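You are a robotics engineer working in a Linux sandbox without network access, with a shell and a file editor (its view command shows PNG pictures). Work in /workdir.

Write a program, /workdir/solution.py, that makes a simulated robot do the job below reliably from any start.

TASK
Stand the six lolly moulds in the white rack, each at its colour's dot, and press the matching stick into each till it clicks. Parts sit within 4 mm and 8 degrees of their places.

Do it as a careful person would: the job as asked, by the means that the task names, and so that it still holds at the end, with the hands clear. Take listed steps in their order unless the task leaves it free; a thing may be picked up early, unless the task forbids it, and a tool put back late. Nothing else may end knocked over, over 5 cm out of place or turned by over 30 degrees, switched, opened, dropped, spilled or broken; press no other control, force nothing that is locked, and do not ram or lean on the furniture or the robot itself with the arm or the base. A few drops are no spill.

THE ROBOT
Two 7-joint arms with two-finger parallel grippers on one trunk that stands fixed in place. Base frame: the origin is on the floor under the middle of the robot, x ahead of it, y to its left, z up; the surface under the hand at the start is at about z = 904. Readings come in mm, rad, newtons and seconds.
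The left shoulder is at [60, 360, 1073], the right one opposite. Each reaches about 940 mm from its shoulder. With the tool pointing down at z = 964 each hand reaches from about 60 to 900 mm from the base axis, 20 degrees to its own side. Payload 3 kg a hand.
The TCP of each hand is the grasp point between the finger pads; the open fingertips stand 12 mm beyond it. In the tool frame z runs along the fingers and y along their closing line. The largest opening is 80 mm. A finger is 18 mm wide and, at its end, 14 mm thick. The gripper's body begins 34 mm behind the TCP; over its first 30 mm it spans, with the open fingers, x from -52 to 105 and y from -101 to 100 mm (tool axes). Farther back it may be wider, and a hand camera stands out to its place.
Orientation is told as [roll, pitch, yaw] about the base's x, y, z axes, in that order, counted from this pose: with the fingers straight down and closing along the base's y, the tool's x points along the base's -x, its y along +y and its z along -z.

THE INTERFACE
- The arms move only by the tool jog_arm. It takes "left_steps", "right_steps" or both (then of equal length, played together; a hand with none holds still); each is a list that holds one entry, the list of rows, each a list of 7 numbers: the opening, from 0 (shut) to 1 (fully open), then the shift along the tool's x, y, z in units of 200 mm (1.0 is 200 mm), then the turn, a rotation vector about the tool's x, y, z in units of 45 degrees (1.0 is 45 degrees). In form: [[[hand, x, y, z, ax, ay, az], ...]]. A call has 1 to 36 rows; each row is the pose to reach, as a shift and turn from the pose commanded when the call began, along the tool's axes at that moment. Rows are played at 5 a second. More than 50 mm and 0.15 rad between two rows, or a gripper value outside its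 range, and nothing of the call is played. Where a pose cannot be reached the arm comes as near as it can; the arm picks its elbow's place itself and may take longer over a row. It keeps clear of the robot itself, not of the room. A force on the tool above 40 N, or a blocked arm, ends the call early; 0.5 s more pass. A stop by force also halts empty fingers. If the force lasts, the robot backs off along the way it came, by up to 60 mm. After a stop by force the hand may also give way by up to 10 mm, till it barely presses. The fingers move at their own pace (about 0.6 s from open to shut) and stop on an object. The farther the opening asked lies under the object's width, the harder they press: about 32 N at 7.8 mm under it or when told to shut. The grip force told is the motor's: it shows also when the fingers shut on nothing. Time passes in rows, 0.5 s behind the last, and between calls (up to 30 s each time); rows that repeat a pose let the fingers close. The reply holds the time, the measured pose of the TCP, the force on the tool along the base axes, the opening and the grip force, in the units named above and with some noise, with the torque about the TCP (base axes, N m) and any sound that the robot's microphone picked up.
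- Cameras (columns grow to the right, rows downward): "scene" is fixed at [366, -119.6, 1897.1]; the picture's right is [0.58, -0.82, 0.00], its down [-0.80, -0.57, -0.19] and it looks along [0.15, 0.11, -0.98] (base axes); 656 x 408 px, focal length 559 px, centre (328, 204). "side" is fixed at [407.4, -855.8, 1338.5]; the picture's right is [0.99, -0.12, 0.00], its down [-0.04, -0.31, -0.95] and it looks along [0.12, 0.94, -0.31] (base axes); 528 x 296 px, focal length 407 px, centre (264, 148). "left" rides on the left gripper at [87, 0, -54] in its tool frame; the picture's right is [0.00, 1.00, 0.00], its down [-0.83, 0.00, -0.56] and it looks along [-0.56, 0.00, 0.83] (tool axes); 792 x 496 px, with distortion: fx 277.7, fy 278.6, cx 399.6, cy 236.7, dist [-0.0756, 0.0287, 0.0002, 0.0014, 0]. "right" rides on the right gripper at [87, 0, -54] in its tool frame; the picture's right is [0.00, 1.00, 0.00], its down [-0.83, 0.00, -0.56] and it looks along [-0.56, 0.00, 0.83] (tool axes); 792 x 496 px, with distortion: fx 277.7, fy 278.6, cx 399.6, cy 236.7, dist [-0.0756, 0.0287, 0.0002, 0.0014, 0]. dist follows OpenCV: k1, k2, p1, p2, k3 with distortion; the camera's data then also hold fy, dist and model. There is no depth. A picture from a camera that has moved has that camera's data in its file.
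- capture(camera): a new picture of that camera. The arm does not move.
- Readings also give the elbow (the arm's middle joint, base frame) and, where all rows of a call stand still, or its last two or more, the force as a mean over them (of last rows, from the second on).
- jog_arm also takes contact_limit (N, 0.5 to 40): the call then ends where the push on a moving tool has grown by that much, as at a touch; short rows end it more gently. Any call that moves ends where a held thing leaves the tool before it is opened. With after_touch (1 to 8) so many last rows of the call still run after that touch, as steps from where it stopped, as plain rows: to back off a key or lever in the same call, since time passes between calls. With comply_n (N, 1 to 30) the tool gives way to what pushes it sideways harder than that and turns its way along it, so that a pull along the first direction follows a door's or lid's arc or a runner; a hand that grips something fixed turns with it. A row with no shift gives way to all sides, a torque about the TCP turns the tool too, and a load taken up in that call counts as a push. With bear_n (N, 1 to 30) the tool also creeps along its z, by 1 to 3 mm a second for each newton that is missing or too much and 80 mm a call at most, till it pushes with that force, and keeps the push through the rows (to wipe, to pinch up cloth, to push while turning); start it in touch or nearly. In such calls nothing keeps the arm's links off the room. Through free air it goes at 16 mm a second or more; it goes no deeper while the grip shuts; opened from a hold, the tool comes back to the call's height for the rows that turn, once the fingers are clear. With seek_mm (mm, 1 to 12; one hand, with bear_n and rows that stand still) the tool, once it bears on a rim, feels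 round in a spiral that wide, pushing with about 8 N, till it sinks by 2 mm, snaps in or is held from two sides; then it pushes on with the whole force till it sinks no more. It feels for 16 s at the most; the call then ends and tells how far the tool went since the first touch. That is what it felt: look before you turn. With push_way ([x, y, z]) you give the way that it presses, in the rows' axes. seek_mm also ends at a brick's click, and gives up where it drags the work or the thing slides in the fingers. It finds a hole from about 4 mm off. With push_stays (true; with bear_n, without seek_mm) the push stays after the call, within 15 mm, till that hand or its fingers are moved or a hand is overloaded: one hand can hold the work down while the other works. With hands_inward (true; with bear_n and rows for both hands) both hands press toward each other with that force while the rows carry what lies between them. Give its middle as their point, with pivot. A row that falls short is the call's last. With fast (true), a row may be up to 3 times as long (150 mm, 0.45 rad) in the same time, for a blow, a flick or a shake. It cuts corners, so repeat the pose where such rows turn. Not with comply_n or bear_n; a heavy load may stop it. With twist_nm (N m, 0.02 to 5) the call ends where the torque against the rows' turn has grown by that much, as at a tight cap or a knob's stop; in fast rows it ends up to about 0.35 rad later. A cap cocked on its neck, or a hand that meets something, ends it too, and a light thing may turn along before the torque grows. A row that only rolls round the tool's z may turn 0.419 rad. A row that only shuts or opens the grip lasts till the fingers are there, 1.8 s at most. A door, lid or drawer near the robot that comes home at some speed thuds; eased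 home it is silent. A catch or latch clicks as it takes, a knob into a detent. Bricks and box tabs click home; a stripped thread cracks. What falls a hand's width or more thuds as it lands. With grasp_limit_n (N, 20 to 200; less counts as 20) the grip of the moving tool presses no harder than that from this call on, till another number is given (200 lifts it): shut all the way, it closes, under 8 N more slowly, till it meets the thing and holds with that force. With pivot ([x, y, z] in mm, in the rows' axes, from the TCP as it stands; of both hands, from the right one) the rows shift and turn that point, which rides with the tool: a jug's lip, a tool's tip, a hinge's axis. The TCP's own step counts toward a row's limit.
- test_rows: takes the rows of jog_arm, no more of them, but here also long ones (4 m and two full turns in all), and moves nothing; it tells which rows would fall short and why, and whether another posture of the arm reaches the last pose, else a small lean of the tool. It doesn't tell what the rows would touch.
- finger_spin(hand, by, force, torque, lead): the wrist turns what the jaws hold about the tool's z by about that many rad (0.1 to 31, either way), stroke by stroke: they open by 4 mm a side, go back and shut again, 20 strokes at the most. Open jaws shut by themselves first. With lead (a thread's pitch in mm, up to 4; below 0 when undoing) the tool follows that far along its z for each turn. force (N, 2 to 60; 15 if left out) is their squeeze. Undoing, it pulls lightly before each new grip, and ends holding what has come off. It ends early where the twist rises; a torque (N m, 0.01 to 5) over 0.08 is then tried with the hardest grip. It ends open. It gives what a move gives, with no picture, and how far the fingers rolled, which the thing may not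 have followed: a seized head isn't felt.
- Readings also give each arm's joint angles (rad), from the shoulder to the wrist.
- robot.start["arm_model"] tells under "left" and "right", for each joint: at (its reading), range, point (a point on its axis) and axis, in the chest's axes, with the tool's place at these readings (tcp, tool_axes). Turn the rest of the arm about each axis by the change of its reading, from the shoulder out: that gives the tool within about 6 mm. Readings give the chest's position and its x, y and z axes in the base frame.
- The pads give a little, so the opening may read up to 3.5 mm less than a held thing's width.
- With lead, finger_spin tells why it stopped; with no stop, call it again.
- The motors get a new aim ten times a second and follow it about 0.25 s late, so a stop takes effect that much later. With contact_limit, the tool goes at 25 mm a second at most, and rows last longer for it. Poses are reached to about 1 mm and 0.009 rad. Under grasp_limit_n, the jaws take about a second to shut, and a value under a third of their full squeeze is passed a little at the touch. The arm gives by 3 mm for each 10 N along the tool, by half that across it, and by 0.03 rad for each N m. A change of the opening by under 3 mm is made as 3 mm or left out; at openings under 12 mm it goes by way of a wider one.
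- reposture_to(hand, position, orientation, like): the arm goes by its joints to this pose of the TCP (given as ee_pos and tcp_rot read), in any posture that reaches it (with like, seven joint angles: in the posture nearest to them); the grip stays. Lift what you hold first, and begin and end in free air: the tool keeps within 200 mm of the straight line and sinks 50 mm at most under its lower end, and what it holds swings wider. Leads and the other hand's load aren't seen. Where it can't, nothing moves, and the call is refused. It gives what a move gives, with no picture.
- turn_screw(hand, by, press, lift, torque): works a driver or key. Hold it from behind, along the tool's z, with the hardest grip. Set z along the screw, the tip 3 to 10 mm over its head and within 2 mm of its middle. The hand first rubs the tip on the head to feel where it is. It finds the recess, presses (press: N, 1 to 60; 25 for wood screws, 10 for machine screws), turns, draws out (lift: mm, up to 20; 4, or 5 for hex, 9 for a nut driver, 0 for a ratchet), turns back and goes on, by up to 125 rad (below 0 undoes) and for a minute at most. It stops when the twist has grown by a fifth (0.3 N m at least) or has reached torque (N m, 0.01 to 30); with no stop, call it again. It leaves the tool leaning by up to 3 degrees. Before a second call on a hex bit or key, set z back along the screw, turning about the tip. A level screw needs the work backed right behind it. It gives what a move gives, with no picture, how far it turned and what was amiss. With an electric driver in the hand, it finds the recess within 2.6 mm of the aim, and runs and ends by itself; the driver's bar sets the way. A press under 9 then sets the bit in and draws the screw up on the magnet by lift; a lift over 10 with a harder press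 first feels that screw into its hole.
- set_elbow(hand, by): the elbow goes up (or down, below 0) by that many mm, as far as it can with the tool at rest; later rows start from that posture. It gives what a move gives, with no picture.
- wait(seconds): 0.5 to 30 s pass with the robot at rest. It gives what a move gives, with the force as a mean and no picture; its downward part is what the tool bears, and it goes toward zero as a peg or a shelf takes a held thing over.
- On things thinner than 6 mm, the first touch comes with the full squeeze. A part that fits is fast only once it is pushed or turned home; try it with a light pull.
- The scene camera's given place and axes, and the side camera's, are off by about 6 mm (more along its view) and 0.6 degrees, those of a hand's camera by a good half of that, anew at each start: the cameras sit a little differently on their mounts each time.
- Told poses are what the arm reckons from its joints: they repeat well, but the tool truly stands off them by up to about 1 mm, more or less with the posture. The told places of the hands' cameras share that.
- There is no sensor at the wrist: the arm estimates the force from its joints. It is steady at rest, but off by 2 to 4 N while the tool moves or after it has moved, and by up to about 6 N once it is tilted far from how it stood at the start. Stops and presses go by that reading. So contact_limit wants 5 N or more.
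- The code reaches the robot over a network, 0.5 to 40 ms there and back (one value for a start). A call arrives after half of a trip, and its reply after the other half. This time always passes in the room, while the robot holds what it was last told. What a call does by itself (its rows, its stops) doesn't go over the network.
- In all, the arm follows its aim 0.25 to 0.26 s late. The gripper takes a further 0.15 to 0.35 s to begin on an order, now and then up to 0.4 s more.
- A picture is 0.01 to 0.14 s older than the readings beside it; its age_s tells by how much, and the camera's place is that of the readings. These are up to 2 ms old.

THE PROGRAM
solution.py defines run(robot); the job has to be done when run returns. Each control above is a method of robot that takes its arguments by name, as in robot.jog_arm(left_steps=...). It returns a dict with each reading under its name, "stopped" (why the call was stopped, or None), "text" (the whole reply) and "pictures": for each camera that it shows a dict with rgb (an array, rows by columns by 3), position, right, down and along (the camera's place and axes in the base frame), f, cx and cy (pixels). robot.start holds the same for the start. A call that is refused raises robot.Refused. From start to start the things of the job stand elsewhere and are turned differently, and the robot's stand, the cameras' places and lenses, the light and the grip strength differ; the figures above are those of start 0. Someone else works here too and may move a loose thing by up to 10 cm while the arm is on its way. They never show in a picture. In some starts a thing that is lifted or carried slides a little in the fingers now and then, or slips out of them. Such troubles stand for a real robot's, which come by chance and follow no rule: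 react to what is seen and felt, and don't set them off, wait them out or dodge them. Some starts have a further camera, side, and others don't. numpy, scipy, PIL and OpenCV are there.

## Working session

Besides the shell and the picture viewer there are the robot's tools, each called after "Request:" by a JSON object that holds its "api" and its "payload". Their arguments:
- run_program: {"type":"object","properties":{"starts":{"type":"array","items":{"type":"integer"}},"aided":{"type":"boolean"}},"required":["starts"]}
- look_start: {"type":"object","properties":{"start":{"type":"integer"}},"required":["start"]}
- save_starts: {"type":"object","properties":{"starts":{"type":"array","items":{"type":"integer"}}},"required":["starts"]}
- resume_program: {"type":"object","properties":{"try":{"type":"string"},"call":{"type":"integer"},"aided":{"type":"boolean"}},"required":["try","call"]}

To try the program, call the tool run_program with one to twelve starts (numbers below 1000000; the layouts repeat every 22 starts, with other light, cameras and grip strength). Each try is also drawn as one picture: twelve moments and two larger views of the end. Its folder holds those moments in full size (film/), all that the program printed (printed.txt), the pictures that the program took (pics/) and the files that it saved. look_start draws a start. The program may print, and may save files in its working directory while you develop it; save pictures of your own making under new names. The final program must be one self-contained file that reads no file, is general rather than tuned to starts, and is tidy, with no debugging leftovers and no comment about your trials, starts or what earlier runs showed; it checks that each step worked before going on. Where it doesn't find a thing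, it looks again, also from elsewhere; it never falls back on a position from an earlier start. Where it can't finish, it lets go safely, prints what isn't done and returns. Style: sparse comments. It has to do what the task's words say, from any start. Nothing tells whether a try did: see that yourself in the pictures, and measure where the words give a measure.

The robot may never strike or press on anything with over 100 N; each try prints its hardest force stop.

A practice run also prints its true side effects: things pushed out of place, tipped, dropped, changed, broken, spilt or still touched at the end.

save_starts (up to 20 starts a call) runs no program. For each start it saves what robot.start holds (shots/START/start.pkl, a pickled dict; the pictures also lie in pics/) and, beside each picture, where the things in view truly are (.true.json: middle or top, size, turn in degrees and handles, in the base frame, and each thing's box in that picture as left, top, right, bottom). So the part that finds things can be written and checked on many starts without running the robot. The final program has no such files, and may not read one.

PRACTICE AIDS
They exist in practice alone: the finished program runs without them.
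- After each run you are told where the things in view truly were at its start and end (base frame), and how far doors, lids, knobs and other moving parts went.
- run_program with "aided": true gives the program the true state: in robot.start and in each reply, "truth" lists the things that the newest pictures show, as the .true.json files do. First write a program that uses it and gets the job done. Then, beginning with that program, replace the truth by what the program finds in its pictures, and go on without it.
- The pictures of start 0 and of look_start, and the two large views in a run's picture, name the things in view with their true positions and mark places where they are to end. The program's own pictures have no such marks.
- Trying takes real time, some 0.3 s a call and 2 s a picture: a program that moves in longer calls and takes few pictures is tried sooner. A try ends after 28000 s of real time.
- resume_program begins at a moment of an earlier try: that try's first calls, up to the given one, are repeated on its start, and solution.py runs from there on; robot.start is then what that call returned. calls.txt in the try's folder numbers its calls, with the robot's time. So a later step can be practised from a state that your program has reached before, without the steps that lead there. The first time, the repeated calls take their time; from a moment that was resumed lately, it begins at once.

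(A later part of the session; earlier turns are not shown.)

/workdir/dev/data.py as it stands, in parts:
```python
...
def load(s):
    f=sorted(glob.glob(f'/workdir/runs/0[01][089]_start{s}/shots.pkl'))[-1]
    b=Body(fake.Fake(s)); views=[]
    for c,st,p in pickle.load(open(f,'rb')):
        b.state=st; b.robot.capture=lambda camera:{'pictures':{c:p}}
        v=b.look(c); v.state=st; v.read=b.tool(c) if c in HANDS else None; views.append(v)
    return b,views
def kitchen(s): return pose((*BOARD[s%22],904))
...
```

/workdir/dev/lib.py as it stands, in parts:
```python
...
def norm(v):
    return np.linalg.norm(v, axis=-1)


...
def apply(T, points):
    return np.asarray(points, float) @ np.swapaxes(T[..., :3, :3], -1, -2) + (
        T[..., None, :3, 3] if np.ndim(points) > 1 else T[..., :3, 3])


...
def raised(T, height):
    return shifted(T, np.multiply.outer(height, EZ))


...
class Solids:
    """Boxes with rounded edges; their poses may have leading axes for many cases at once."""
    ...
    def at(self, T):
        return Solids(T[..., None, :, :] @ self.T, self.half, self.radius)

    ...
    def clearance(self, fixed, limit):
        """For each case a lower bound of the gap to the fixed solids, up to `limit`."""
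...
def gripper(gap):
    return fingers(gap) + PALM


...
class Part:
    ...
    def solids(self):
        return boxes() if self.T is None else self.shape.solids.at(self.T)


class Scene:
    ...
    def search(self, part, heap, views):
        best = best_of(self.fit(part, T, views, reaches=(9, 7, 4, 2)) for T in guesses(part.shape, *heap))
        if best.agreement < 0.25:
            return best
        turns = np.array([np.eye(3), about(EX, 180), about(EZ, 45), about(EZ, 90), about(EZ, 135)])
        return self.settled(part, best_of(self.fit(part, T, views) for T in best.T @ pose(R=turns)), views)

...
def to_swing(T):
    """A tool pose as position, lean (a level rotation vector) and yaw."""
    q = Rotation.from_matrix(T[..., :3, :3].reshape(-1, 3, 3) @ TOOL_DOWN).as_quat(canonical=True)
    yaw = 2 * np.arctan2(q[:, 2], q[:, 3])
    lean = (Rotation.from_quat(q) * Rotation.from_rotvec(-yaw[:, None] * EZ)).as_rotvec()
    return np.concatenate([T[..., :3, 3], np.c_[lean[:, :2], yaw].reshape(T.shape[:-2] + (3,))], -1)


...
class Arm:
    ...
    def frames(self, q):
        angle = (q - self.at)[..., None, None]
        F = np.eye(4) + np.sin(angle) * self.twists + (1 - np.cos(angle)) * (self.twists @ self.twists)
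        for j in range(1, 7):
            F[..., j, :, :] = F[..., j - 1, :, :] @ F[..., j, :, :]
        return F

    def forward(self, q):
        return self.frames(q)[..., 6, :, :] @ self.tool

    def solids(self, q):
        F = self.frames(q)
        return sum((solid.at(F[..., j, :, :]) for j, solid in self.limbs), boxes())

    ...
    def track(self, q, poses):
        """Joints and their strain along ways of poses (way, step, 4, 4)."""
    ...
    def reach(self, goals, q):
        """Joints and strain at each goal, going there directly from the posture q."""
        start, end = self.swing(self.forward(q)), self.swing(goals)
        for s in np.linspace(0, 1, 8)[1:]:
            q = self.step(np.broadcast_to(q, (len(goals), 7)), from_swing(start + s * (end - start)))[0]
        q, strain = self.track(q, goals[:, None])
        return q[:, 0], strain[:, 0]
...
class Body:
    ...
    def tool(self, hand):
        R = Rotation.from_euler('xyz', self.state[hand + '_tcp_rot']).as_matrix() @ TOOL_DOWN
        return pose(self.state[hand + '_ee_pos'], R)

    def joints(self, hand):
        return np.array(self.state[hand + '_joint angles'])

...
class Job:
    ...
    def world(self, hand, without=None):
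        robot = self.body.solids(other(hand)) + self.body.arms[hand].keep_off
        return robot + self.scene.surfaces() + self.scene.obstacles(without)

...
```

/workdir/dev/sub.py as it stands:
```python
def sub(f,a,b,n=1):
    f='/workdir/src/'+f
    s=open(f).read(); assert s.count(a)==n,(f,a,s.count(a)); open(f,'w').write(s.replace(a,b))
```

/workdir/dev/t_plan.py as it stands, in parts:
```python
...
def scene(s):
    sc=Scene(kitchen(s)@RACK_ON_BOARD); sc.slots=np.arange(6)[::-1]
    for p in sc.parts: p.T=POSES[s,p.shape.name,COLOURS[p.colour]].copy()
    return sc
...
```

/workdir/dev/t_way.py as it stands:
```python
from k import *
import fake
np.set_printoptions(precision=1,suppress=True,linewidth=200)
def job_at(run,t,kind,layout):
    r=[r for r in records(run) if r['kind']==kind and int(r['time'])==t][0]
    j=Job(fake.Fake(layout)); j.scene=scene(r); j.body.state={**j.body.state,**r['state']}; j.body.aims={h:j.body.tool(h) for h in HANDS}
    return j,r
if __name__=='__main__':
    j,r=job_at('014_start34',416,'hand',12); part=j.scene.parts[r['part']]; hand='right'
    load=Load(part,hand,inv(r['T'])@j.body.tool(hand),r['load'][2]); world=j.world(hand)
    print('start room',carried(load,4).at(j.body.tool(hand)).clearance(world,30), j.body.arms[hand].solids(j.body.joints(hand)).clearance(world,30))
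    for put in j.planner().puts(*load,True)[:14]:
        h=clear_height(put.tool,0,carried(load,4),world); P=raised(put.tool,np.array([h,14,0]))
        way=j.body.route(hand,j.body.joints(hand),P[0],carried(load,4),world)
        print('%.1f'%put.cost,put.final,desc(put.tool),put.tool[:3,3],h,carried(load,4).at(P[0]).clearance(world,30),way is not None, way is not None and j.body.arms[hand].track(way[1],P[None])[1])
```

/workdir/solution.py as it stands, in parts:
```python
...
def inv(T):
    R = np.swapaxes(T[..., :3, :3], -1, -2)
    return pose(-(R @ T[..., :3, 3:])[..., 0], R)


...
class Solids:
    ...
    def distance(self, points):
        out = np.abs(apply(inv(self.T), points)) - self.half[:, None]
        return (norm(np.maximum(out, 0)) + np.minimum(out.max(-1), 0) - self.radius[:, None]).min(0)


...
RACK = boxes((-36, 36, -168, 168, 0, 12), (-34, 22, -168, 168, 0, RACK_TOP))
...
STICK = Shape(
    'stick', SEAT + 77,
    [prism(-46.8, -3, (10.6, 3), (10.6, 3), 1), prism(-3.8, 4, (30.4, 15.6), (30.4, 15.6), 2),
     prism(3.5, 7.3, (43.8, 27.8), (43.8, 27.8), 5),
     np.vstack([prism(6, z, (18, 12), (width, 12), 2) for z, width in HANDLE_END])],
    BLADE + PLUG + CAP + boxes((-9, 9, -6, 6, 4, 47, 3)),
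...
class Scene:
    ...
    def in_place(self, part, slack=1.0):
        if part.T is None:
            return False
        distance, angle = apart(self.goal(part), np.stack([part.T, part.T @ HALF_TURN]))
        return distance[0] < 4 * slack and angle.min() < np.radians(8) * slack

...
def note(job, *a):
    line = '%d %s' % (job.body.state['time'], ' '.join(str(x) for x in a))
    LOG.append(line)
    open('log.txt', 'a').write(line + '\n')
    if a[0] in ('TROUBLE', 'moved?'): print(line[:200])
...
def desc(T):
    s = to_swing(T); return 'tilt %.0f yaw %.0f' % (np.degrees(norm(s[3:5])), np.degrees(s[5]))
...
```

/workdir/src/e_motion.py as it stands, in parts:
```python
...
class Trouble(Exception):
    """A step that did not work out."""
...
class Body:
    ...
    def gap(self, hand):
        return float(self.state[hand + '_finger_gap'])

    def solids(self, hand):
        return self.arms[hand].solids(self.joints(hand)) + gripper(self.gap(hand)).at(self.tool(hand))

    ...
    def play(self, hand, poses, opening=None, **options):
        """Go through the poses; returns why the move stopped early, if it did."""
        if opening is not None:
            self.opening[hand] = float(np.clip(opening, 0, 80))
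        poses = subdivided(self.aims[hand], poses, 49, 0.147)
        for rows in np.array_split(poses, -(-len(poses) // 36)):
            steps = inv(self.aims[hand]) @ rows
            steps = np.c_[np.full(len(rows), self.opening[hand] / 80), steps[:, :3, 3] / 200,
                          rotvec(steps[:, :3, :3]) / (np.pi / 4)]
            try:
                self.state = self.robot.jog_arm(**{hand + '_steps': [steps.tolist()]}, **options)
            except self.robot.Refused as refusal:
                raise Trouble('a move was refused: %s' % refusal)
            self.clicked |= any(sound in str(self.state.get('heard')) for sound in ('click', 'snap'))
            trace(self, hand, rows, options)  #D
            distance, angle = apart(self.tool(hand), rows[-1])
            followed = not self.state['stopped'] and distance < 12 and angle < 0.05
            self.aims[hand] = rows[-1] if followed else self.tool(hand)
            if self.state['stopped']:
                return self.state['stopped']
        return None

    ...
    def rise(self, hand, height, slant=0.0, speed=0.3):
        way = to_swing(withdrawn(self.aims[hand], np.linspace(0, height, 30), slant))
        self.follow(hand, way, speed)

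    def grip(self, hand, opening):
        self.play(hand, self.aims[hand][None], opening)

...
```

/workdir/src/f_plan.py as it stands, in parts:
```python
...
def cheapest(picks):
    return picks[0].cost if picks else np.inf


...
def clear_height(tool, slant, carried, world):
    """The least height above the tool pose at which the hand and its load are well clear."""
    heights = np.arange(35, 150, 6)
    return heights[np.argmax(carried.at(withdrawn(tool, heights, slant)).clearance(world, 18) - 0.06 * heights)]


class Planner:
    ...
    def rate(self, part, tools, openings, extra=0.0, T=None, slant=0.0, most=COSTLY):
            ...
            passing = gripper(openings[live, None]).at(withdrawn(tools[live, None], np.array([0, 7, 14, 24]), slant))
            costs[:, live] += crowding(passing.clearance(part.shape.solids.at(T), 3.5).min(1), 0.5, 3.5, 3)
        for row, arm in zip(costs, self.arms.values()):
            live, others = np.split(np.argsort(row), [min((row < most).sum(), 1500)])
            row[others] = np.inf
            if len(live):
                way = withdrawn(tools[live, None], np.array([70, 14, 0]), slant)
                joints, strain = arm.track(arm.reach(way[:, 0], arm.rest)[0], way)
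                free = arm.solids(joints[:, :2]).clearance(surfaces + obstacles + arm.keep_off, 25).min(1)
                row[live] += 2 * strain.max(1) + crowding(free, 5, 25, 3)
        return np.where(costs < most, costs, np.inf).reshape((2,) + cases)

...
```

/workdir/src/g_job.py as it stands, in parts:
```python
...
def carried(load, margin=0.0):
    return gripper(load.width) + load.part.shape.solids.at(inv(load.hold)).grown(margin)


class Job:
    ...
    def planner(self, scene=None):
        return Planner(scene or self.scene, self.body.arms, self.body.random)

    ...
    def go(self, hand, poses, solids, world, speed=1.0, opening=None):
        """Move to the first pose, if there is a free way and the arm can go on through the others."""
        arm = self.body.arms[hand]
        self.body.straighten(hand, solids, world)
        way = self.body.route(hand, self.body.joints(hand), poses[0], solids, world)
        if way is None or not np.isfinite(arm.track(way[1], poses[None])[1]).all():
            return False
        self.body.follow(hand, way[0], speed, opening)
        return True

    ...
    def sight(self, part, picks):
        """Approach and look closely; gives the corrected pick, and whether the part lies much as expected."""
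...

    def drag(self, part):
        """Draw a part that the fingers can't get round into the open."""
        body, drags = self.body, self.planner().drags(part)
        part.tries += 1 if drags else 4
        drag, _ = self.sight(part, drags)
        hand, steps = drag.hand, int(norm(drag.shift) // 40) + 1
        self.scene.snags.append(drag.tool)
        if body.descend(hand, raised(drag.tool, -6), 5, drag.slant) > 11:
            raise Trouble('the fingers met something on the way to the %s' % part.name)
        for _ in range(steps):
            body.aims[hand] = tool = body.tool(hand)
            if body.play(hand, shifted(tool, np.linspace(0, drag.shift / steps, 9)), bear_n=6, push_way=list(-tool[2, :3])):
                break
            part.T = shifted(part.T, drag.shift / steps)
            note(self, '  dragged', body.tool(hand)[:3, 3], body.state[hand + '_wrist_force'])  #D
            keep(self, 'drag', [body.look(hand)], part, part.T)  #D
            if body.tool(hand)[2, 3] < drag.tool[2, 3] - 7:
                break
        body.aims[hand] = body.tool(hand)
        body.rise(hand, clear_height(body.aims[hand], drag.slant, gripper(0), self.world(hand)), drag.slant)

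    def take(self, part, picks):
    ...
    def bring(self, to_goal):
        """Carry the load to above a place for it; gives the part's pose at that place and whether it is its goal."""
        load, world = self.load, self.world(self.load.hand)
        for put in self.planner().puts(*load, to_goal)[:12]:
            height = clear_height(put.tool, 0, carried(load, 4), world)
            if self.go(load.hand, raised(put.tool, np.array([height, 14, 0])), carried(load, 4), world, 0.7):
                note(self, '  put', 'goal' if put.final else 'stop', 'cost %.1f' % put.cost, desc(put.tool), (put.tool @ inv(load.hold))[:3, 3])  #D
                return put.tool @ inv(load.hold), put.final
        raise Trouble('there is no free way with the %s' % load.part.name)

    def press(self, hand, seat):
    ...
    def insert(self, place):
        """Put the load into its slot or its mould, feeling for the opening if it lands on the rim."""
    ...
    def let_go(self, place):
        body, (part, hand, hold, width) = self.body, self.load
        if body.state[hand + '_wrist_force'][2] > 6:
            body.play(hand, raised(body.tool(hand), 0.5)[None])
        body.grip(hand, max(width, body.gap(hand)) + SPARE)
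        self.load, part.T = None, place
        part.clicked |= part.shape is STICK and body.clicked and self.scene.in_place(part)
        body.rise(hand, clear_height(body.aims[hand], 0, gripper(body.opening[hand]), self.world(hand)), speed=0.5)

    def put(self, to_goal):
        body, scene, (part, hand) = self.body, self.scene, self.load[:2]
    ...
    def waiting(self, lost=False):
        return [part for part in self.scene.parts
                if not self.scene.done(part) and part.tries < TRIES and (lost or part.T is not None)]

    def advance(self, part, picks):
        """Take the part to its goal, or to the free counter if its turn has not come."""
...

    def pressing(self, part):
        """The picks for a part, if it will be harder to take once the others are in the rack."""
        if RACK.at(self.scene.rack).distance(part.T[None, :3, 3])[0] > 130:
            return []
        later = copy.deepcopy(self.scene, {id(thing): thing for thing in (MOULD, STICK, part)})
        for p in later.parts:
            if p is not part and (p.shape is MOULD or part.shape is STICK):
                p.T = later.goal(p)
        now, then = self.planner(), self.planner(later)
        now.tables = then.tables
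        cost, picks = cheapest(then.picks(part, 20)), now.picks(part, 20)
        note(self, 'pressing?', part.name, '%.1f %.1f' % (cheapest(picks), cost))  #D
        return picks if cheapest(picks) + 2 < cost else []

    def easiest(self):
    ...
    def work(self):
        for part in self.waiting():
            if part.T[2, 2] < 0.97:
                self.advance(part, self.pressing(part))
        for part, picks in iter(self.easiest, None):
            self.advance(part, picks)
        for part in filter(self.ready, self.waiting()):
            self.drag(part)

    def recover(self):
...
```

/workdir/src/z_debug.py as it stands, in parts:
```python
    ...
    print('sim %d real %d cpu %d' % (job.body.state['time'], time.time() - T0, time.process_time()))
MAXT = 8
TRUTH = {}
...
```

```bash
cd /workdir && awk '($1>=680 && $1<=790) || ($1=="." && $2>=680 && $2<=790)' runs/022_start23/log.txt | cut -c1-200; echo; awk '($1>=620 && $1<=730) || ($1=="." && $2>=620 && $2<=730)' runs/022_start41/log.txt | cut -c1-260; grep -c '!!' runs/022_*/log.txt
```

```text
      . 685.1 r n13 [ 330. -430. 1194.] e[ 1.1 -1.3 -1.4] F[-0.4  0.   2.3] g79.8  
      . 688.5 l n14 [366. -17. 983.] e[-0.5  0.3 -1.6] F[ 0.2 -1.   3.5] g18.3  
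688 take orange stick left cost 11.9 tilt 44 yaw 35 [-24.1 -19.1   5.3] w 3.9 op 18
688   hover 0.72 124 [ 0.8  1.9 -0.3 -0.3 -0.2 -1.5]
      . 691.0 l n7 [374.   4. 948.] e[ 0.1 -1.2  0.4] F[ 0.3 -0.4  2.2] g18.3  
      . 692.1 l n1 [374.   4. 948.] e[-0.  -1.1  0.4] F[ 0.1 -0.6  2.2] g3.9  
692   gap 3.9
      . 693.8 l n6 [365. -15. 983.] e[-0.4 -0.7  0.5] F[-0.7 -0.2  0.3] g3.9  
693   hand 0.75 129 [-0.1 -0.5  0.8  1.2  0.3 -0.2]
      . 701.2 l n20 [388.  -1. 974.] e[-0.1 -1.   0.1] F[ 0.2 -2.8  2.8] g3.9  
701   put stop cost 7.4 tilt 52 yaw -45 [380.   24.2 920.4]
701   hand 0.77 127 [-0.   0.2 -0.1 -0.  -0.   0. ]
      . 703.9 l n6 [388.  -1. 935.] e[ 0.  -0.9  2.6] F[ 0.7 -2.2  3.6] g3.9 stopped in row 6 (left hand): the force on the tool changed by as much as was asked; the c 
      . 705.0 l n1 [388.  -1. 937.] e[0. 0. 0.] F[ 0.3 -2.2  2.6] g15.9  
      . 706.4 l n4 [388.  -1. 972.] e[-0.5  0.2 -0.4] F[ 1.1 -1.4  3.1] g15.9  
      . 713.0 l n16 [350.  -1. 957.] e[-0.2  0.5  0.2] F[0.7 1.6 0. ] g29.7  
713 take orange stick left cost 3.6 tilt 27 yaw 40 [ 0. -7. 27.] w 18.0 op 30
713   hover 0.61 89 [-0.8 -0.9 -0.5  0.1 -0.1 -0.1]
      . 715.7 l n7 [358.   5. 921.] e[-0.5 -0.6 -0. ] F[-0.3  0.3  0.9] g29.7  
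      . 716.8 l n1 [358.   5. 921.] e[-0.6 -0.7 -0.1] F[-0.8  0.3  0.8] g18.0  
716   gap 18.0
      . 718.3 l n5 [350.  -1. 956.] e[ 0.2 -1.1 -0.1] F[-0.2 -0.5 -0.3] g18.0  
718   hand 0.46 37 [ 0.1 -0.   0.4  0.   0.1 -0. ]
718 TROUBLE there is no free way with the orange stick
      . 720.1 l n5 [350.  -2. 991.] e[-0.6  0.2 -0.2] F[0.7 0.2 0. ] g18.0  
      . 723.5 l n3 [359.   6. 957.] e[-0.6 -0.   0.7] F[-0.8  0.1  0.5] g18.0  
723   put stop cost 6.8 tilt 27 yaw 40 [380.   24.2 920.4]
      . 726.0 l n8 [359.   6. 904.] e[-0.3  0.6 16.8] F[0.6 1.3 2. ] g18.0 stopped in row 7 (left hand): the force on the tool changed by as much as was asked; the c 
      . 727.1 l n1 [358.   7. 921.] e[ 0.   0.  -0.1] F[-0.1  1.   0.8] g30.0  
      . 728.5 l n4 [358.   7. 956.] e[-0.6 -0.3 -0.3] F[-0.3  0.7  1.2] g30.0  
      . 733.1 l n20 [ 695.   56. 1117.] e[-1.  -1.  -0.2] F[-1.  -0.5  1.2] g80.1  
      . 736.3 l n13 [ 709.  -16. 1110.] e[ 0.5  1.1 -0.1] F[-0.8  1.4  0.8] g80.1  
      . 739.1 l n11 [ 621.   15. 1120.] e[-0.6 -1.   0.6] F[-0.3 -1.1 -0.9] g80.1  
      . 741.7 l n10 [ 474.   19. 1155.] e[-0.  -0.4  0.2] F[-0.9 -0.2  0.3] g80.1  
      . 743.2 l n1 [ 474.   19. 1155.] e[-0.5 -0.3 -0.2] F[-1.3  0.7  0.5] g80.1  0.05
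      . 746.2 l n12 [ 330.  430. 1194.] e[-0.3  0.3 -0.8] F[-1.1  0.1 -0.1] g80.1  
      . 748.4 r n8 [ 475. -210. 1155.] e[-0.1  0.4  0.3] F[-1.2 -0.1 -0.2] g79.8  
      . 751.0 r n10 [ 622. -205. 1120.] e[ 0.6  0.3 -0.9] F[-2.  -1.4  3.5] g79.8  
      . 753.8 r n11 [ 722. -167. 1110.] e[ 0.3  0.5 -0.1] F[-1.5  0.7  0.3] g79.8  
      . 757.0 r n13 [ 695. -246. 1117.] e[0.5 0.2 0.1] F[-2.2  0.3  0.4] g79.8  
757 survey [654.2 -94.4 914.9] []
      . 769.7 r n1 [ 695. -246. 1117.] e[-0.   0.2 -0.2] F[-0.4 -0.1  0.8] g79.8  0.02
      . 773.0 r n14 [ 330. -430. 1194.] e[-0.5 -0.2 -0.2] F[2.7 1.6 1.3] g79.8  
      . 776.4 l n14 [350.   1. 956.] e[-0.7  0.1 -0.1] F[-0.9  0.9  1.4] g30.3  
776 take orange stick left cost 3.6 tilt 27 yaw 38 [ 0. -7. 27.] w 18.0 op 30
776   hover 0.62 89 [-0.3  0.3 -0.3 -0.  -0.1  1.3]
      . 779.1 l n6 [359.   7. 921.] e[ 0.4 -0.8  0.1] F[-0.5  0.8  0.3] g30.3  
      . 780.2 l n1 [359.   7. 921.] e[ 0.4 -0.8  0.1] F[-0.5  0.7  0.1] g18.0  
780   gap 18.0
      . 781.8 l n5 [351.   0. 956.] e[ 0.6 -0.2 -0.3] F[ 0.4 -0.1 -0.6] g18.0  
781   hand 0.45 37 [ 0.2 -0.   0.6  0.   0.1 -0. ]
      . 787.3 l n23 [ 433.    0. 1074.] e[ 0.5 -0.8 -0.4] F[0.1 1.5 0.3] g18.0  

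      . 621.7 r n12 [ 330. -430. 1194.] e[-0.4 -0.7 -1. ] F[ 0.7 -0.8  0.4] g79.9  
      . 623.1 l n1 [ 330.  430. 1194.] e[-0.1 -0.7 -0.1] F[-0.2 -0.4  2. ] g79.9  0.01
      . 626.7 l n15 [430. -57. 957.] e[-0.3 -0.4 -0.2] F[0.6 1.4 2.6] g30.2  
626 take green stick left cost 3.6 tilt 27 yaw -90 [ 0. -7. 27.] w 18.0 op 30
626   hover 0.76 92 [-1.6 -0.6 -0.6  0.4  0.   0.9]
      . 629.1 l n7 [428. -68. 921.] e[0.3 0.6 0.1] F[ 0.4 -0.3  2.3] g30.2  
      . 630.2 l n1 [428. -68. 921.] e[0.3 0.6 0.1] F[ 0.4 -0.3  2.2] g17.8  
630   gap 17.8
      . 631.7 l n5 [428. -58. 956.] e[ 0.   0.4 -0.1] F[0.3 0.3 1.9] g17.8  
631   hand 0.61 36 [-0.1  0.   0.5 -0.   0.3  0. ]
      . 637.6 l n25 [ 697. -123. 1103.] e[ 0.4  1.2 -0.6] F[ 1.5 -0.9 -0.2] g17.3  
637   put goal cost 2.4 tilt 75 yaw -180 [ 704.4 -123.4  998.7]
637   hand 0.35 24 [ 1.9  0.2  1.8 -0.  -0.1  0.1]
      . 640.6 l n8 [ 694. -125. 1050.] e[0.2 1.2 0.2] F[ 0.8 -0.3 -0.2] g17.3  
      . 643.0 l n9 [ 694. -125. 1021.] e[-0.6  0.8  4.5] F[ 1.8 -0.8 12. ] g17.3  
643   press 0.5 [1.8, -0.8, 12.0] False
      . 644.9 l n7 [ 694. -125. 1009.] e[ 0.1  0.7 15.4] F[ 1.7 -0.3 28.4] g17.3  
644   press -0.6 [1.7, -0.3, 28.4] False
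      . 645.6 l n1 [ 694. -124. 1025.] e[ 0.   0.  -0.5] F[ 2.  -0.8 26.8] g17.0  
      . 647.8 l n1 [ 694. -124. 1025.] e[ 0.2 -0.1  0. ] F[ 1.8 -1.4  1.3] g30.0  
      . 649.3 l n5 [ 694. -124. 1078.] e[  0.3  -0.2 -15.5] F[ 2.9 -2.  -2.2] g30.0  snap
649 TROUBLE the left hand did not arrive: None
      . 650.3 l n1 [ 695. -124. 1062.] e[ 0.1 -0.1 -0.1] F[ 2.9 -2.  -2.1] g36.2  
      . 652.1 l n6 [ 666. -124. 1097.] e[-0.2  0.1 -0.1] F[ 4.6  2.3 -2.1] g36.2  
      . 656.3 l n18 [ 736.   47. 1117.] e[-0.   0.1 -0. ] F[ 1.1 -0.3  3.5] g79.7  
      . 659.8 l n14 [ 731.   14. 1110.] e[-0.2  0.6 -0.4] F[1.7 2.1 1.6] g79.7  
      . 661.7 l n1 [ 731.   14. 1109.] e[-0.  -0.  -0.8] F[ 1.2 -1.6  1.3] g79.7  0.02
      . 664.0 l n9 [ 661.   19. 1120.] e[-0.  -0.2 -0.2] F[-0.4 -0.2  1.8] g79.7  
      . 666.8 l n11 [ 521.   52. 1155.] e[ 0.4  0.7 -0.1] F[0.5 0.2 2.7] g79.7  
      . 670.0 l n12 [ 330.  430. 1194.] e[-0.9  0.1  0.7] F[ 1.4 -2.3  1.7] g79.7  
      . 672.2 r n8 [ 521. -243. 1155.] e[-0.3  0.3 -0.2] F[ 0.1 -1.8  0.8] g79.9  
      . 675.0 r n11 [ 661. -210. 1120.] e[-1.  -0.5  0.1] F[-0.2 -2.6  1.5] g79.9  
      . 677.4 r n9 [ 771. -184. 1110.] e[-0.6 -0.2 -0.3] F[0.8 0.4 1.2] g79.9  
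      . 680.8 r n14 [ 750. -231. 1117.] e[-0.6  0.1 -0.2] F[ 2.6 -1.1  0.1] g79.9  
680 survey [704.6 -96.5 914.7] []
      . 683.5 r n5 [ 705. -123. 1076.] e[-0.2  0.1  0.1] F[-0.2 -1.5 -1.2] g24.0  
683 take green stick right cost 0.0 tilt 0 yaw 91 [ 0.  0. 36.] w 12.0 op 24
683   hover 0.79 60 [ 0.   0.5 -0.1  0.1  0.4  1.2]
      . 686.0 r n7 [ 706. -123. 1035.] e[-1.1  0.7 -0. ] F[ 2.8 -2.4  1.9] g24.0  
      . 687.0 r n1 [ 706. -123. 1035.] e[-1.1  0.7 -0. ] F[ 2.8 -2.5  1.9] g11.6  
687   gap 11.6
      . 688.3 r n4 [ 706. -123. 1031.] e[-0.7  0.8  3.6] F[ 2.2 -2.7  7.2] g11.6  
688   press -0.4 [2.2, -2.7, 7.2] False
      . 690.2 r n7 [ 706. -123. 1019.] e[-0.2  1.  14.5] F[ 0.1 -1.8 25.5] g11.6  
690   press -1.5 [0.1, -1.8, 25.5] False
      . 691.0 r n1 [ 706. -122. 1034.] e[ 0.   0.1 -0.5] F[ 0.  -2.  24.2] g11.6  
      . 692.9 r n1 [ 706. -122. 1034.] e[ 0.4  0.2 -0.1] F[ 1.8 -1.7  1.1] g23.5  
      . 694.2 r n4 [ 706. -122. 1075.] e[ -0.7  -0.4 -14.9] F[ 0.6 -1.  -0.5] g23.5  
694 TROUBLE the right hand did not arrive: None
      . 695.5 r n1 [ 705. -122. 1060.] e[-0.1 -0.3  0.5] F[ 0.2 -1.7 -0.5] g29.7  
      . 697.1 r n5 [ 705. -122. 1095.] e[-0.1 -0.4  0.3] F[ 0.2 -0.5 -1.2] g29.7  
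      . 700.6 r n15 [ 330. -430. 1194.] e[0.4 0.2 2.4] F[ 2.  -1.2 -0.2] g79.9  
      . 704.6 l n17 [ 736.   43. 1117.] e[ 0.6  1.4 -2. ] F[-0.2 -0.7  2.3] g79.7  
      . 707.8 l n13 [ 734.   41. 1110.] e[0.3 0.5 0.4] F[0.1 0.4 3.4] g79.7  
      . 710.2 l n9 [ 691.   20. 1120.] e[-0.3 -0.   1.1] F[0.1 1.1 1.9] g79.7  
      . 711.9 l n1 [ 691.   19. 1121.] e[ 0.3  0.3 -0.2] F[ 1.1 -0.1  1.1] g79.7  0.03
      . 714.2 l n9 [ 502.   39. 1155.] e[ 0.2 -0.   0.3] F[ 1.2 -0.1  2.9] g79.7  
      . 717.2 l n12 [ 330.  430. 1194.] e[-0.6  0.1 -0.3] F[ 1.3 -1.3  2.7] g79.7  
      . 719.4 r n8 [ 503. -231. 1155.] e[1.1 1.3 0.4] F[-0.1 -3.   0.5] g79.9  
      . 722.6 r n9 [ 691. -210. 1120.] e[-0.9 -0.9  0.3] F[ 1.3 -1.2  0.1] g79.9  
      . 725.0 r n9 [ 787. -200. 1110.] e[-0.3  0.3 -0.9] F[ 1.6 -2.1  1.4] g79.9  
      . 728.2 r n13 [ 750. -227. 1117.] e[-0.4  0.2  0.8] F[2.  0.7 0.3] g79.9  
728 survey [705.3 -96.6 914.7] []
runs/022_start23/log.txt:0
runs/022_start27/log.txt:0
runs/022_start28/log.txt:0
runs/022_start34/log.txt:3
runs/022_start36/log.txt:0
runs/022_start41/log.txt:0
```

```bash
cd /workdir && grep -h '!!' runs/*/log.txt | cut -c1-330 | head -8; echo; python3 - <<'E'
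import glob,re
import numpy as np
n=0
for f in sorted(glob.glob('runs/0[12]*/log.txt')):
    for l in open(f):
        m=re.match(r'\s+\. (\S+) (\w) n(\d+) \[(.*?)\] e\[(.*?)\] F\[(.*?)\] g(\S+) (.*)',l)
        if m and 'stopped' not in m[8]:
            e=np.array(m[5].split(),float)
            if np.linalg.norm(e)>9: print(f.split('/')[1],l.strip()[:170]); n+=1
print(n)
E
```

```text
      . 237.5 l n15 [603. -52. 979.] e[ 2.9 -0.3 21.3] F[ 1.2  0.3 -0.3] g22.4 stopped in row 14 (left hand): the arm was blocked (hand on something outside); the comman!!the left wrist leant on something, up to 41 N 
      . 238.6 l n1 [ 606.  -53. 1000.] e[0.3 0.  0.3] F[1.9 0.3 0.1] g35.4 !!the left wrist leant on something, up to 10 N 
      . 240.2 l n5 [ 606.  -53. 1065.] e[-0.2  0.7 -0.6] F[ 0.6  1.1 -0.2] g35.4 !!the left wrist leant on something, up to 9 N 

012_start0 . 480.1 r n13 [ 605.   -4. 1145.] e[-1.   1.5 36.4] F[-0.4 -1.  -2.2] g28.1
012_start13 . 431.3 r n9 [ 661. -123. 1014.] e[ 0.9  1.4 16.4] F[-2.2 -1.6 23.4] g11.7
012_start13 . 436.6 r n9 [ 661. -123. 1014.] e[-1.1  1.1 10.2] F[-1.4 -2.2 15.7] g11.6
012_start13 . 438.1 r n5 [ 661. -123. 1007.] e[-0.8  1.2 16.9] F[-3.2 -2.6 27. ] g11.7
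012_start13 . 440.1 r n6 [ 661. -123. 1043.] e[ -0.8  -0.2 -15.4] F[-0.5 -1.9 -1.1] g11.6
012_start13 . 442.6 r n10 [ 661. -123. 1014.] e[ 0.2 -0.3  9.4] F[-3.8 -1.7 15.3] g11.7
012_start13 . 444.1 r n5 [ 661. -123. 1007.] e[ 0.7 -0.4 16.1] F[-6.9 -2.9 27.1] g11.7
012_start13 . 445.8 r n5 [ 659. -123. 1043.] e[ -1.    0.2 -15.1] F[-0.3 -1.  -1. ] g11.6
012_start13 . 448.3 r n10 [ 659. -123. 1014.] e[1.1 0.3 9.6] F[-1.  -2.  15.8] g11.7
012_start13 . 449.9 r n5 [ 659. -123. 1007.] e[ 1.3  0.5 16.3] F[-4.4 -2.8 25.9] g11.7
012_start13 . 451.6 r n5 [ 663. -123. 1043.] e[ -0.5  -0.2 -16.4] F[-1.4 -1.7 -0.4] g11.7
012_start13 . 454.1 r n10 [ 663. -123. 1014.] e[0.2 1.3 9.7] F[-3.1 -1.8 15.3] g11.7
012_start13 . 455.6 r n5 [ 663. -123. 1007.] e[ 0.3  1.3 16.5] F[-3.1 -1.1 25.1] g11.7
012_start13 . 457.6 r n6 [ 661. -123. 1043.] e[ -0.9  -1.2 -16. ] F[ 0.9 -1.1  0.3] g11.6
013_start25 . 347.0 l n5 [ 654.   35. 1024.] e[-0.1 -0.9  9.1] F[-0.9  2.  16.1] g11.5  snap
013_start34 . 402.7 l n8 [ 313. -158.  948.] e[-23.8  -2.   39. ] F[0.3 1.1 2. ] g15.6
014_start33 . 325.9 r n12 [865.  55. 930.] e[ 0.6  0.4 10.6] F[-0.3  2.2  2.5] g59.3
014_start33 . 328.6 r n5 [866.  55. 976.] e[ -1.   0. -10.] F[-1.3  1.4  1.7] g65.0
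014_start33 . 331.8 r n12 [ 865.   55. 1090.] e[ -2.   -0.2 -50.2] F[-0.9  1.4  1.4] g71.1
014_start33 . 333.9 r n6 [ 863.   55. 1087.] e[ -1.1  -1.3 -34.8] F[-0.5  1.6  2.8] g77.1
014_start33 . 336.2 r n5 [ 862.   54. 1088.] e[ -1.6  -0.2 -23.1] F[-0.8  1.3  1.6] g80.2
014_start33 . 338.1 r n5 [ 860.   54. 1099.] e[ -1.5  -1.1 -23.2] F[-0.6  2.4  1.1] g80.2
014_start34 . 206.9 l n23 [287. -60. 970.] e[-3.9  5.8  9.1] F[ 1.8  0.3 -1. ] g34.6
018_start34 . 207.7 l n1 [287. -60. 970.] e[-3.9  5.9  9.1] F[ 2.   0.4 -1.2] g34.6
018_start34 . 208.4 l n1 [287. -60. 970.] e[-3.9  6.   9.1] F[ 1.8  0.3 -1.1] g34.6
022_start41 . 644.9 l n7 [ 694. -125. 1009.] e[ 0.1  0.7 15.4] F[ 1.7 -0.3 28.4] g17.3
022_start41 . 649.3 l n5 [ 694. -124. 1078.] e[  0.3  -0.2 -15.5] F[ 2.9 -2.  -2.2] g30.0  snap
022_start41 . 690.2 r n7 [ 706. -123. 1019.] e[-0.2  1.  14.5] F[ 0.1 -1.8 25.5] g11.6
022_start41 . 694.2 r n4 [ 706. -122. 1075.] e[ -0.7  -0.4 -14.9] F[ 0.6 -1.  -0.5] g23.5
29
```

```bash
cd /workdir && awk '($1>=205 && $1<=250) || ($1=="." && $2>=205 && $2<=250)' runs/022_start34/log.txt | cut -c1-260; grep -n ' 23[0-9]\.[0-9]' runs/022_start34/calls.txt | head; ls runs/022_start34/pics | tail -60 | head -30
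```

```text
      . 207.4 r n6 [326.  29. 919.] e[ 1.  -0.   3.4] F[0.3 0.7 1. ] g19.0 stopped in row 6 (right hand): the force on the tool changed by as much as was asked; the  
      . 208.3 r n1 [327.  29. 923.] e[-0.1  0.   0. ] F[0.2 0.8 0.5] g34.8  
      . 209.6 r n4 [327.  29. 970.] e[-0.1 -0.5  0.2] F[-0.7 -0.4 -1. ] g34.8  
      . 218.8 r n16 [ 330. -430. 1194.] e[-1.1  0.7  1.5] F[-1.1  0.8 -1.4] g80.1  
      . 222.6 l n16 [338. -39. 970.] e[-0.2 -0.3 -1.4] F[ 1.9  1.8 -2.1] g35.4  
222 take orange mould left cost 2.5 tilt 58 yaw -80 [12.  0. 30.] w 23.0 op 35
222   hover 0.86 89 [ 0.8 -0.3  0.1 -0.1 -0.  -0.1]
      . 225.2 l n7 [335. -15. 935.] e[ 0.1 -1.   0.5] F[ 1.3  0.6 -1.4] g35.4  
      . 226.3 l n1 [335. -15. 935.] e[ 0.1 -1.1  0.5] F[ 1.7  0.9 -1.7] g22.4  
226   gap 22.4
      . 228.1 l n6 [339. -40. 970.] e[ 0.6 -0.6  0.3] F[ 0.2  0.7 -1.9] g22.4  
228   hand 0.79 118 [-0.5 -0.   0.2 -0.1 -0.1  0. ]
      . 232.7 l n19 [ 603.  -51. 1086.] e[-0.1 -1.   0.5] F[ 1.   0.4 -0.9] g22.4  
232   put goal cost 1.1 tilt 30 yaw -90 [603.1 -63.9 961.1]
232   hand 0.77 117 [-0.3  0.   0.2  0.  -0.1 -0. ]
      . 237.5 l n15 [603. -52. 979.] e[ 2.9 -0.3 21.3] F[ 1.2  0.3 -0.3] g22.4 stopped in row 14 (left hand): the arm was blocked (hand on something outside); the comman!!the left wrist leant on something, up to 41 N 
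237   lowered 9.3 0 0 [1.2, 0.3, -0.3]
      . 238.6 l n1 [ 606.  -53. 1000.] e[0.3 0.  0.3] F[1.9 0.3 0.1] g35.4 !!the left wrist leant on something, up to 10 N 
      . 240.2 l n5 [ 606.  -53. 1065.] e[-0.2  0.7 -0.6] F[ 0.6  1.1 -0.2] g35.4 !!the left wrist leant on something, up to 9 N 
      . 245.3 l n19 [ 330.  430. 1194.] e[-0.6 -0.1  0.1] F[-0.4 -0.7  0. ] g80.1  
      . 248.7 r n14 [ 483. -118. 1040.] e[-2.   0.2  0.4] F[-2.1 -0.4 -0.3] g23.4  
248 take purple stick right cost 0.0 tilt 0 yaw 91 [ 0.  0. 28.] w 12.0 op 24
248   hover 0.87 68 [ 0.5  0.4 -0.  -0.2 -0.  -0.5]
108:108 232.7 s jog_arm
109:109 232.7 s capture
110:110 237.5 s jog_arm
111:111 238.6 s jog_arm
168_right.json
168_right.png
173_right.json
173_right.png
175_right.json
175_right.png
183_right.json
183_right.png
187_right.json
187_right.png
189_right.json
189_right.png
198_left.json
198_left.png
203_left.json
203_left.png
205_left.json
205_left.png
210_left.json
210_left.png
215_left.json
215_left.png
217_left.json
217_left.png
226_right.json
226_right.png
230_right.json
230_right.png
232_right.json
232_right.png
```

```bash
cd /workdir/dev && cat > t_lean.py <<'E'
from t_way import *
j,r=job_at('022_start34',232,'hand',12); sc=j.scene; hand='left'; arm=j.body.arms[hand]
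print(sc.kitchen[:3,3], j.body.joints(hand).round(2), j.body.state['left_elbow'])
T=j.body.tool(hand); print(to_swing(T))
one=lambda S,k: Solids(S.T[k:k+1],S.half[k:k+1],S.radius[k:k+1])
W=j.world(hand)
q,s=arm.track(j.body.joints(hand),raised(T,np.array([0,-30,-60,-86,-95]))[None])
print(arm.reach(T[None],arm.rest)[0].round(2).tolist())
for qq in q[0]:
    S=arm.solids(qq)+gripper(22).at(arm.forward(qq)); print(qq.round(2).tolist(), [apply(arm.frames(qq)[k],arm.points[k]) for k in (3,4,6)])
    for a in range(len(S.half)):
        for b in range(len(W.half)):
            c=one(S,a).clearance(one(W,b),40)
            if c<20 and a not in (5,6,7,8,9,10): print('     ',a,c,W.T[b,:3,3],W.half[b],W.radius[b])
E
OMP_NUM_THREADS=1 python3 t_lean.py; ls ../runs/022_start34/film; cat ../runs/022_start34/printed.txt
```

```text
[ 599.  -145.   904.1] [-0.6  0.8  1.4  1.8 -0.5  0.8 -0.7] [302.9, 413.1, 1285.0]
[ 603.   -52.4 1086.6   -0.5    0.    -1.6]
[[0.56, 0.27, 0.01, 1.78, 0.58, 0.89, -1.33]]
[-0.55, 0.79, 1.38, 1.79, -0.47, 0.85, -0.69] [array([ 302.8,  412.8, 1285.3]), array([ 547.1,  109.9, 1232. ]), array([ 603.3,   -2.3, 1173.1])]
[-0.53, 0.81, 1.34, 1.82, -0.49, 0.8, -0.69] [array([ 309.3,  413.2, 1277.4]), array([ 547.1,  109.9, 1202. ]), array([ 603.3,   -2.3, 1143.1])]
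      13 15.405616647825383 [641.2 180.  977.2] [82.5 32.  81. ] 52.0
[-0.51, 0.83, 1.29, 1.85, -0.52, 0.74, -0.69] [array([ 316.3,  412.6, 1268.7]), array([ 547.2,  109.9, 1172. ]), array([ 603.3,   -2.3, 1113.1])]
      1 5.358940405479615 [641.2 180.  977.2] [82.5 32.  81. ] 52.0
      2 19.21335509673702 [641.2 180.  977.2] [82.5 32.  81. ] 52.0
      3 15.944920105596012 [641.2 180.  977.2] [82.5 32.  81. ] 52.0
      13 15.415338297521316 [641.2 180.  977.2] [82.5 32.  81. ] 52.0
[-0.49, 0.86, 1.25, 1.87, -0.55, 0.7, -0.69] [array([ 322.7,  411.2, 1260.4]), array([ 547.2,  109.9, 1145.9]), array([ 603.3,   -2.3, 1087.1])]
      1 -19.294616617524127 [641.2 180.  977.2] [82.5 32.  81. ] 52.0
      2 -4.600973391079563 [641.2 180.  977.2] [82.5 32.  81. ] 52.0
      3 -8.388570816171551 [641.2 180.  977.2] [82.5 32.  81. ] 52.0
      11 19.664392832018965 [603.   -9.9 987.6] [17.5  9.5 11.5] 2.0
      13 15.423765617600537 [641.2 180.  977.2] [82.5 32.  81. ] 52.0
[-0.48, 0.87, 1.23, 1.87, -0.56, 0.68, -0.69] [array([ 325. ,  410.6, 1257.4]), array([ 547.2,  109.9, 1136.9]), array([ 603.3,   -2.3, 1078.1])]
      1 -27.74595627884895 [641.2 180.  977.2] [82.5 32.  81. ] 52.0
      1 15.952107347527743 [ 494.8  180.9 1058.2] [11. 18.  8.] 5.0
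      2 -12.65763381823588 [641.2 180.  977.2] [82.5 32.  81. ] 52.0
      3 -16.58810577537004 [641.2 180.  977.2] [82.5 32.  81. ] 52.0
      11 10.66444808148659 [603.   -9.9 987.6] [17.5  9.5 11.5] 2.0
      13 15.426686705936618 [641.2 180.  977.2] [82.5 32.  81. ] 52.0
00_0s.png
01_21s.png
02_69s.png
03_99s.png
04_124s.png
05_149s.png
06_191s.png
07_233s.png
08_290s.png
09_360s.png
10_441s.png
11_508s.png
All six moulds stand in the rack with their sticks in.
sim 508 real 1237 cpu 134
```

```bash
cd /workdir && grep -h -H 'TROUBLE' runs/*/log.txt | sed 's#runs/##; s#/log.txt##' | grep -E 'moved|not where|show|not to be' | cut -c1-120; echo; grep -H 'hover' runs/*/log.txt | python3 -c "
import sys,re,numpy as np
for l in sys.stdin:
    m=re.search(r'hover (\S+) (\d+) \[(.*)\]',l)
    if m:
        v=np.array(m[3].split(),float)
        if np.linalg.norm(v[:3])>6: print(l.strip()[5:130])
" | head -30; ls runs | wc -l
```

```text
011_start0:66 TROUBLE the purple mould has moved
011_start10:466 TROUBLE the purple mould is not where it was
011_start10:807 TROUBLE the purple stick has moved
011_start10:882 TROUBLE the rack has moved
011_start10:1038 TROUBLE the red mould has moved
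011_start13:153 TROUBLE the purple mould is not where it was
011_start13:353 TROUBLE the yellow mould has moved
012_start0:418 TROUBLE the red stick is not where it was
012_start10:425 TROUBLE the green mould is not where it was
012_start13:486 TROUBLE the rack has moved
013_start29:446 TROUBLE the yellow stick is not where it was
013_start30:0 TROUBLE a move was refused: row 3 steps farther than a row can; nothing moved
013_start30:0 TROUBLE a move was refused: row 3 steps farther than a row can; nothing moved
013_start30:0 TROUBLE a move was refused: row 3 steps farther than a row can; nothing moved
013_start30:0 TROUBLE a move was refused: row 3 steps farther than a row can; nothing moved
013_start30:0 TROUBLE a move was refused: row 3 steps farther than a row can; nothing moved
013_start30:0 TROUBLE a move was refused: row 3 steps farther than a row can; nothing moved
013_start30:0 TROUBLE a move was refused: row 3 steps farther than a row can; nothing moved
013_start30:0 TROUBLE a move was refused: row 3 steps farther than a row can; nothing moved
013_start31:134 TROUBLE the orange mould is not where it was
013_start34:532 TROUBLE a move was refused: row 3 steps farther than a row can; nothing moved
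014_start39:492 TROUBLE the green stick is not where it was
014_start39:535 TROUBLE the green stick is not where it was
014_start39:576 TROUBLE the green stick is not where it was
014_start39:621 TROUBLE the green stick is not where it was
014_start39:666 TROUBLE the green stick is not where it was
014_start39:714 TROUBLE the green stick is not where it was

011_start10/log.txt:466   hover 0.25 85 [ 4.6 -4.5 -0.   0.4  0.3  2.6]
011_start10/log.txt:1003   hover 0.68 83 [ 8.5 -4.   0.  -0.1 -0.   2.5]
012_start13/log.txt:167   hover 0.83 114 [ 6.   3.6  0.2 -0.   0.4  0.9]
012_start13/log.txt:468   hover 0.59 33 [ 5.2 -5.7 -0.  -0.1 -0.1 -0.6]
64
```

```bash
cd /workdir && for f in runs/*/log.txt; do grep -H -B2 'TROUBLE.*not where' $f | grep -E 'true err|TROUBLE' | sed 's#runs/##; s#/log.txt##' | cut -c1-120; done | head -30
```

```text
011_start10-        true err [1.1 2.2 0.3] tilt 0/0
011_start10:466 TROUBLE the purple mould is not where it was
011_start13-        true err [-10.7 -17.4   0.4] tilt 1/0
011_start13:153 TROUBLE the purple mould is not where it was
012_start0-        true err [1.1 1.8 6.5] tilt 0/2
012_start0:418 TROUBLE the red stick is not where it was
012_start10-        true err [3.7 0.7 6. ] tilt 0/0
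012_start10:425 TROUBLE the green mould is not where it was
013_start29-        true err [-65.5  49.4  69.5] tilt 0/102
013_start29:446 TROUBLE the yellow stick is not where it was
013_start31-        true err [-27.9 -10.7  29.4] tilt 0/88
013_start31:134 TROUBLE the orange mould is not where it was
014_start39-        true err [0.2 0.3 1.1] tilt 102/102
014_start39:492 TROUBLE the green stick is not where it was
014_start39-        true err [0.5 0.6 1. ] tilt 102/102
014_start39:535 TROUBLE the green stick is not where it was
014_start39-        true err [ 1.3 -0.1  0.9] tilt 102/102
014_start39:576 TROUBLE the green stick is not where it was
014_start39-        true err [1.  0.  0.9] tilt 102/102
014_start39:621 TROUBLE the green stick is not where it was
014_start39-        true err [ 0.8 -0.1  0.9] tilt 102/102
014_start39:666 TROUBLE the green stick is not where it was
014_start39-        true err [-1.1  0.4  1. ] tilt 102/102
014_start39:714 TROUBLE the green stick is not where it was
```

```bash
cd /workdir && cp -r src /tmp/src_v4 && cat dev/sub.py && cat > /tmp/e1.py <<'E'
import sys; sys.path.insert(0,'/workdir/dev')
from sub import sub
sub('e_motion.py', """            followed = not self.state['stopped'] and distance < 12 and angle < 0.05
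            self.aims[hand] = rows[-1] if followed else self.tool(hand)
""", """            followed = (distance < 12 and angle < 0.05) or self.push(hand) > 12
            self.aims[hand] = rows[-1] if followed and not self.state['stopped'] else self.tool(hand)
""")
sub('e_motion.py', """    def solids(self, hand):
""", """    def push(self, hand):
        return self.state[hand + '_wrist_force'][2]

    def solids(self, hand):
""")
sub('g_job.py', """        if way is None or not np.isfinite(arm.track(way[1], poses[None])[1]).all():
            return False
""", """        if way is None:
            return False
        joints, strain = arm.track(way[1], poses[None])
        if not np.isfinite(strain).all() or arm.solids(joints).clearance(world, 0).min() < -5:
            note(self, '  refused', strain.max(), arm.solids(joints).clearance(world, 0).min())  #D
            return False
""")
sub('f_plan.py', """                free = arm.solids(joints[:, :2]).clearance(surfaces + obstacles + arm.keep_off, 25).min(1)
""", """                free = (arm.solids(joints).clearance(surfaces + obstacles + arm.keep_off, 25) + (0, 0, 8)).min(1)
""")
sub('g_job.py', """        load, world = self.load, self.world(self.load.hand)
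        for put in self.planner().puts(*load, to_goal)[:12]:
            height = clear_height(put.tool, 0, carried(load, 4), world)
            if self.go(load.hand, raised(put.tool, np.array([height, 14, 0])), carried(load, 4), world, 0.7):
                note(self, '  put', 'goal' if put.final else 'stop', 'cost %.1f' % put.cost, desc(put.tool), (put.tool @ inv(load.hold))[:3, 3])  #D
                return put.tool @ inv(load.hold), put.final
        raise Trouble('there is no free way with the %s' % load.part.name)
""", """        (part, hand, hold, _), solids = self.load, carried(self.load, 4)
        world, puts = self.world(hand), self.planner().puts(*self.load, to_goal)[:12]
        for from_higher in (False, True):
            if from_higher:
                self.go(hand, raised(self.body.aims[hand], 130)[None], solids, world, 0.7)
            for put in puts:
                heights = np.array([clear_height(put.tool, 0, solids, world), 14, 0])
                if self.go(hand, raised(put.tool, heights), solids, world, 0.7):
                    note(self, '  put', 'goal' if put.final else 'stop', 'cost %.1f' % put.cost, desc(put.tool), (put.tool @ inv(hold))[:3, 3], from_higher)  #D
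                    return put.tool @ inv(hold), put.final
        part.detours.append(hold)
        raise Trouble('there is no free way with the %s' % part.name)
""")
sub('g_job.py', """        if body.state[hand + '_wrist_force'][2] > 6:
""", """        if body.push(hand) > 6:
""")
sub('g_job.py', """        part.clicked |= part.shape is STICK and body.clicked and self.scene.in_place(part)
        body.rise(hand, clear_height(body.aims[hand], 0, gripper(body.opening[hand]), self.world(hand)), speed=0.5)
""", """        body.rise(hand, clear_height(body.aims[hand], 0, gripper(body.opening[hand]), self.world(hand)), speed=0.5)
        part.clicked |= part.shape is STICK and body.clicked and self.scene.in_place(part)
""")
sub('g_job.py', """            body.aims[hand] = body.tool(hand)
            if self.load and self.load.hand == hand and body.gap(hand) > 1.5:
""", """            loaded = self.load and self.load.hand == hand
            if loaded:
                body.grip(hand, 0)
            if loaded and body.gap(hand) > 1.5:
""")
sub('g_job.py', """    def drag(self, part):
        \"\"\"Draw a part that the fingers can't get round into the open.\"\"\"
        body, drags = self.body, self.planner().drags(part)
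        part.tries += 1 if drags else 4
        drag, _ = self.sight(part, drags)
""", """    def drag(self, part, drags):
        \"\"\"Draw a part that the fingers can't get round into the open.\"\"\"
        part.tries += 1 if drags else 4
        body, (drag, _) = self.body, self.sight(part, drags)
""")
sub('g_job.py', """    def pressing(self, part):
        \"\"\"The picks for a part, if it will be harder to take once the others are in the rack.\"\"\"
        if RACK.at(self.scene.rack).distance(part.T[None, :3, 3])[0] > 130:
            return []
""", """    def prospects(self, part):
        \"\"\"The picks for a part now, and those once the others are in the rack.\"\"\"
""")
sub('g_job.py', """        cost, picks = cheapest(then.picks(part, 20)), now.picks(part, 20)
        note(self, 'pressing?', part.name, '%.1f %.1f' % (cheapest(picks), cost))  #D
        return picks if cheapest(picks) + 2 < cost else []
""", """        return [planner.picks(part, 20) for planner in (then, now)][::-1]
""")
sub('g_job.py', """        for part in self.waiting():
            if part.T[2, 2] < 0.97:
                self.advance(part, self.pressing(part))
        for part, picks in iter(self.easiest, None):
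            self.advance(part, picks)
        for part in filter(self.ready, self.waiting()):
            self.drag(part)
""", """        \"\"\"First clear away what the filled rack would shut in; then go from the easiest part to the hardest.\"\"\"
        for part in self.waiting():
            if part.T[2, 2] < 0.97 and apply(inv(self.scene.rack), part.T[:3, 3])[0] > -165:
                now, later = self.prospects(part)
                note(self, 'pressing?', part.name, '%.1f %.1f' % (cheapest(now), cheapest(later)))  #D
                drags = not now and not later and part.tries < 5 and self.planner().drags(part)
                if drags:
                    return self.drag(part, drags)
                if cheapest(now) + 2 < cheapest(later):
                    self.advance(part, now)
        for part, picks in iter(self.easiest, None):
            self.advance(part, picks)
        for part in filter(self.ready, self.waiting()):
            self.drag(part, self.planner().drags(part))
""")
E
python3 /tmp/e1.py && bash dev/build.sh dev && python3 -c "import ast;ast.parse(open('solution.py').read())"
```

```text
def sub(f,a,b,n=1):
    f='/workdir/src/'+f
    s=open(f).read(); assert s.count(a)==n,(f,a,s.count(a)); open(f,'w').write(s.replace(a,b))
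```

```bash
cd /workdir && cat > /tmp/e2.py <<'E'
import sys; sys.path.insert(0,'/workdir/dev')
from sub import sub
sub('g_job.py', """        now, then = self.planner(), self.planner(later)
        now.tables = then.tables
        return [planner.picks(part, 20) for planner in (then, now)][::-1]
""", """        planner = self.planner(later)
        picks, planner.scene = planner.picks(part, 20), self.scene
        return planner.picks(part, 20), picks
""")
sub('z_debug.py', "MAXT = 8", "MAXT = 12")
E
python3 /tmp/e2.py && bash dev/build.sh dev
```

```text
(no output)
```

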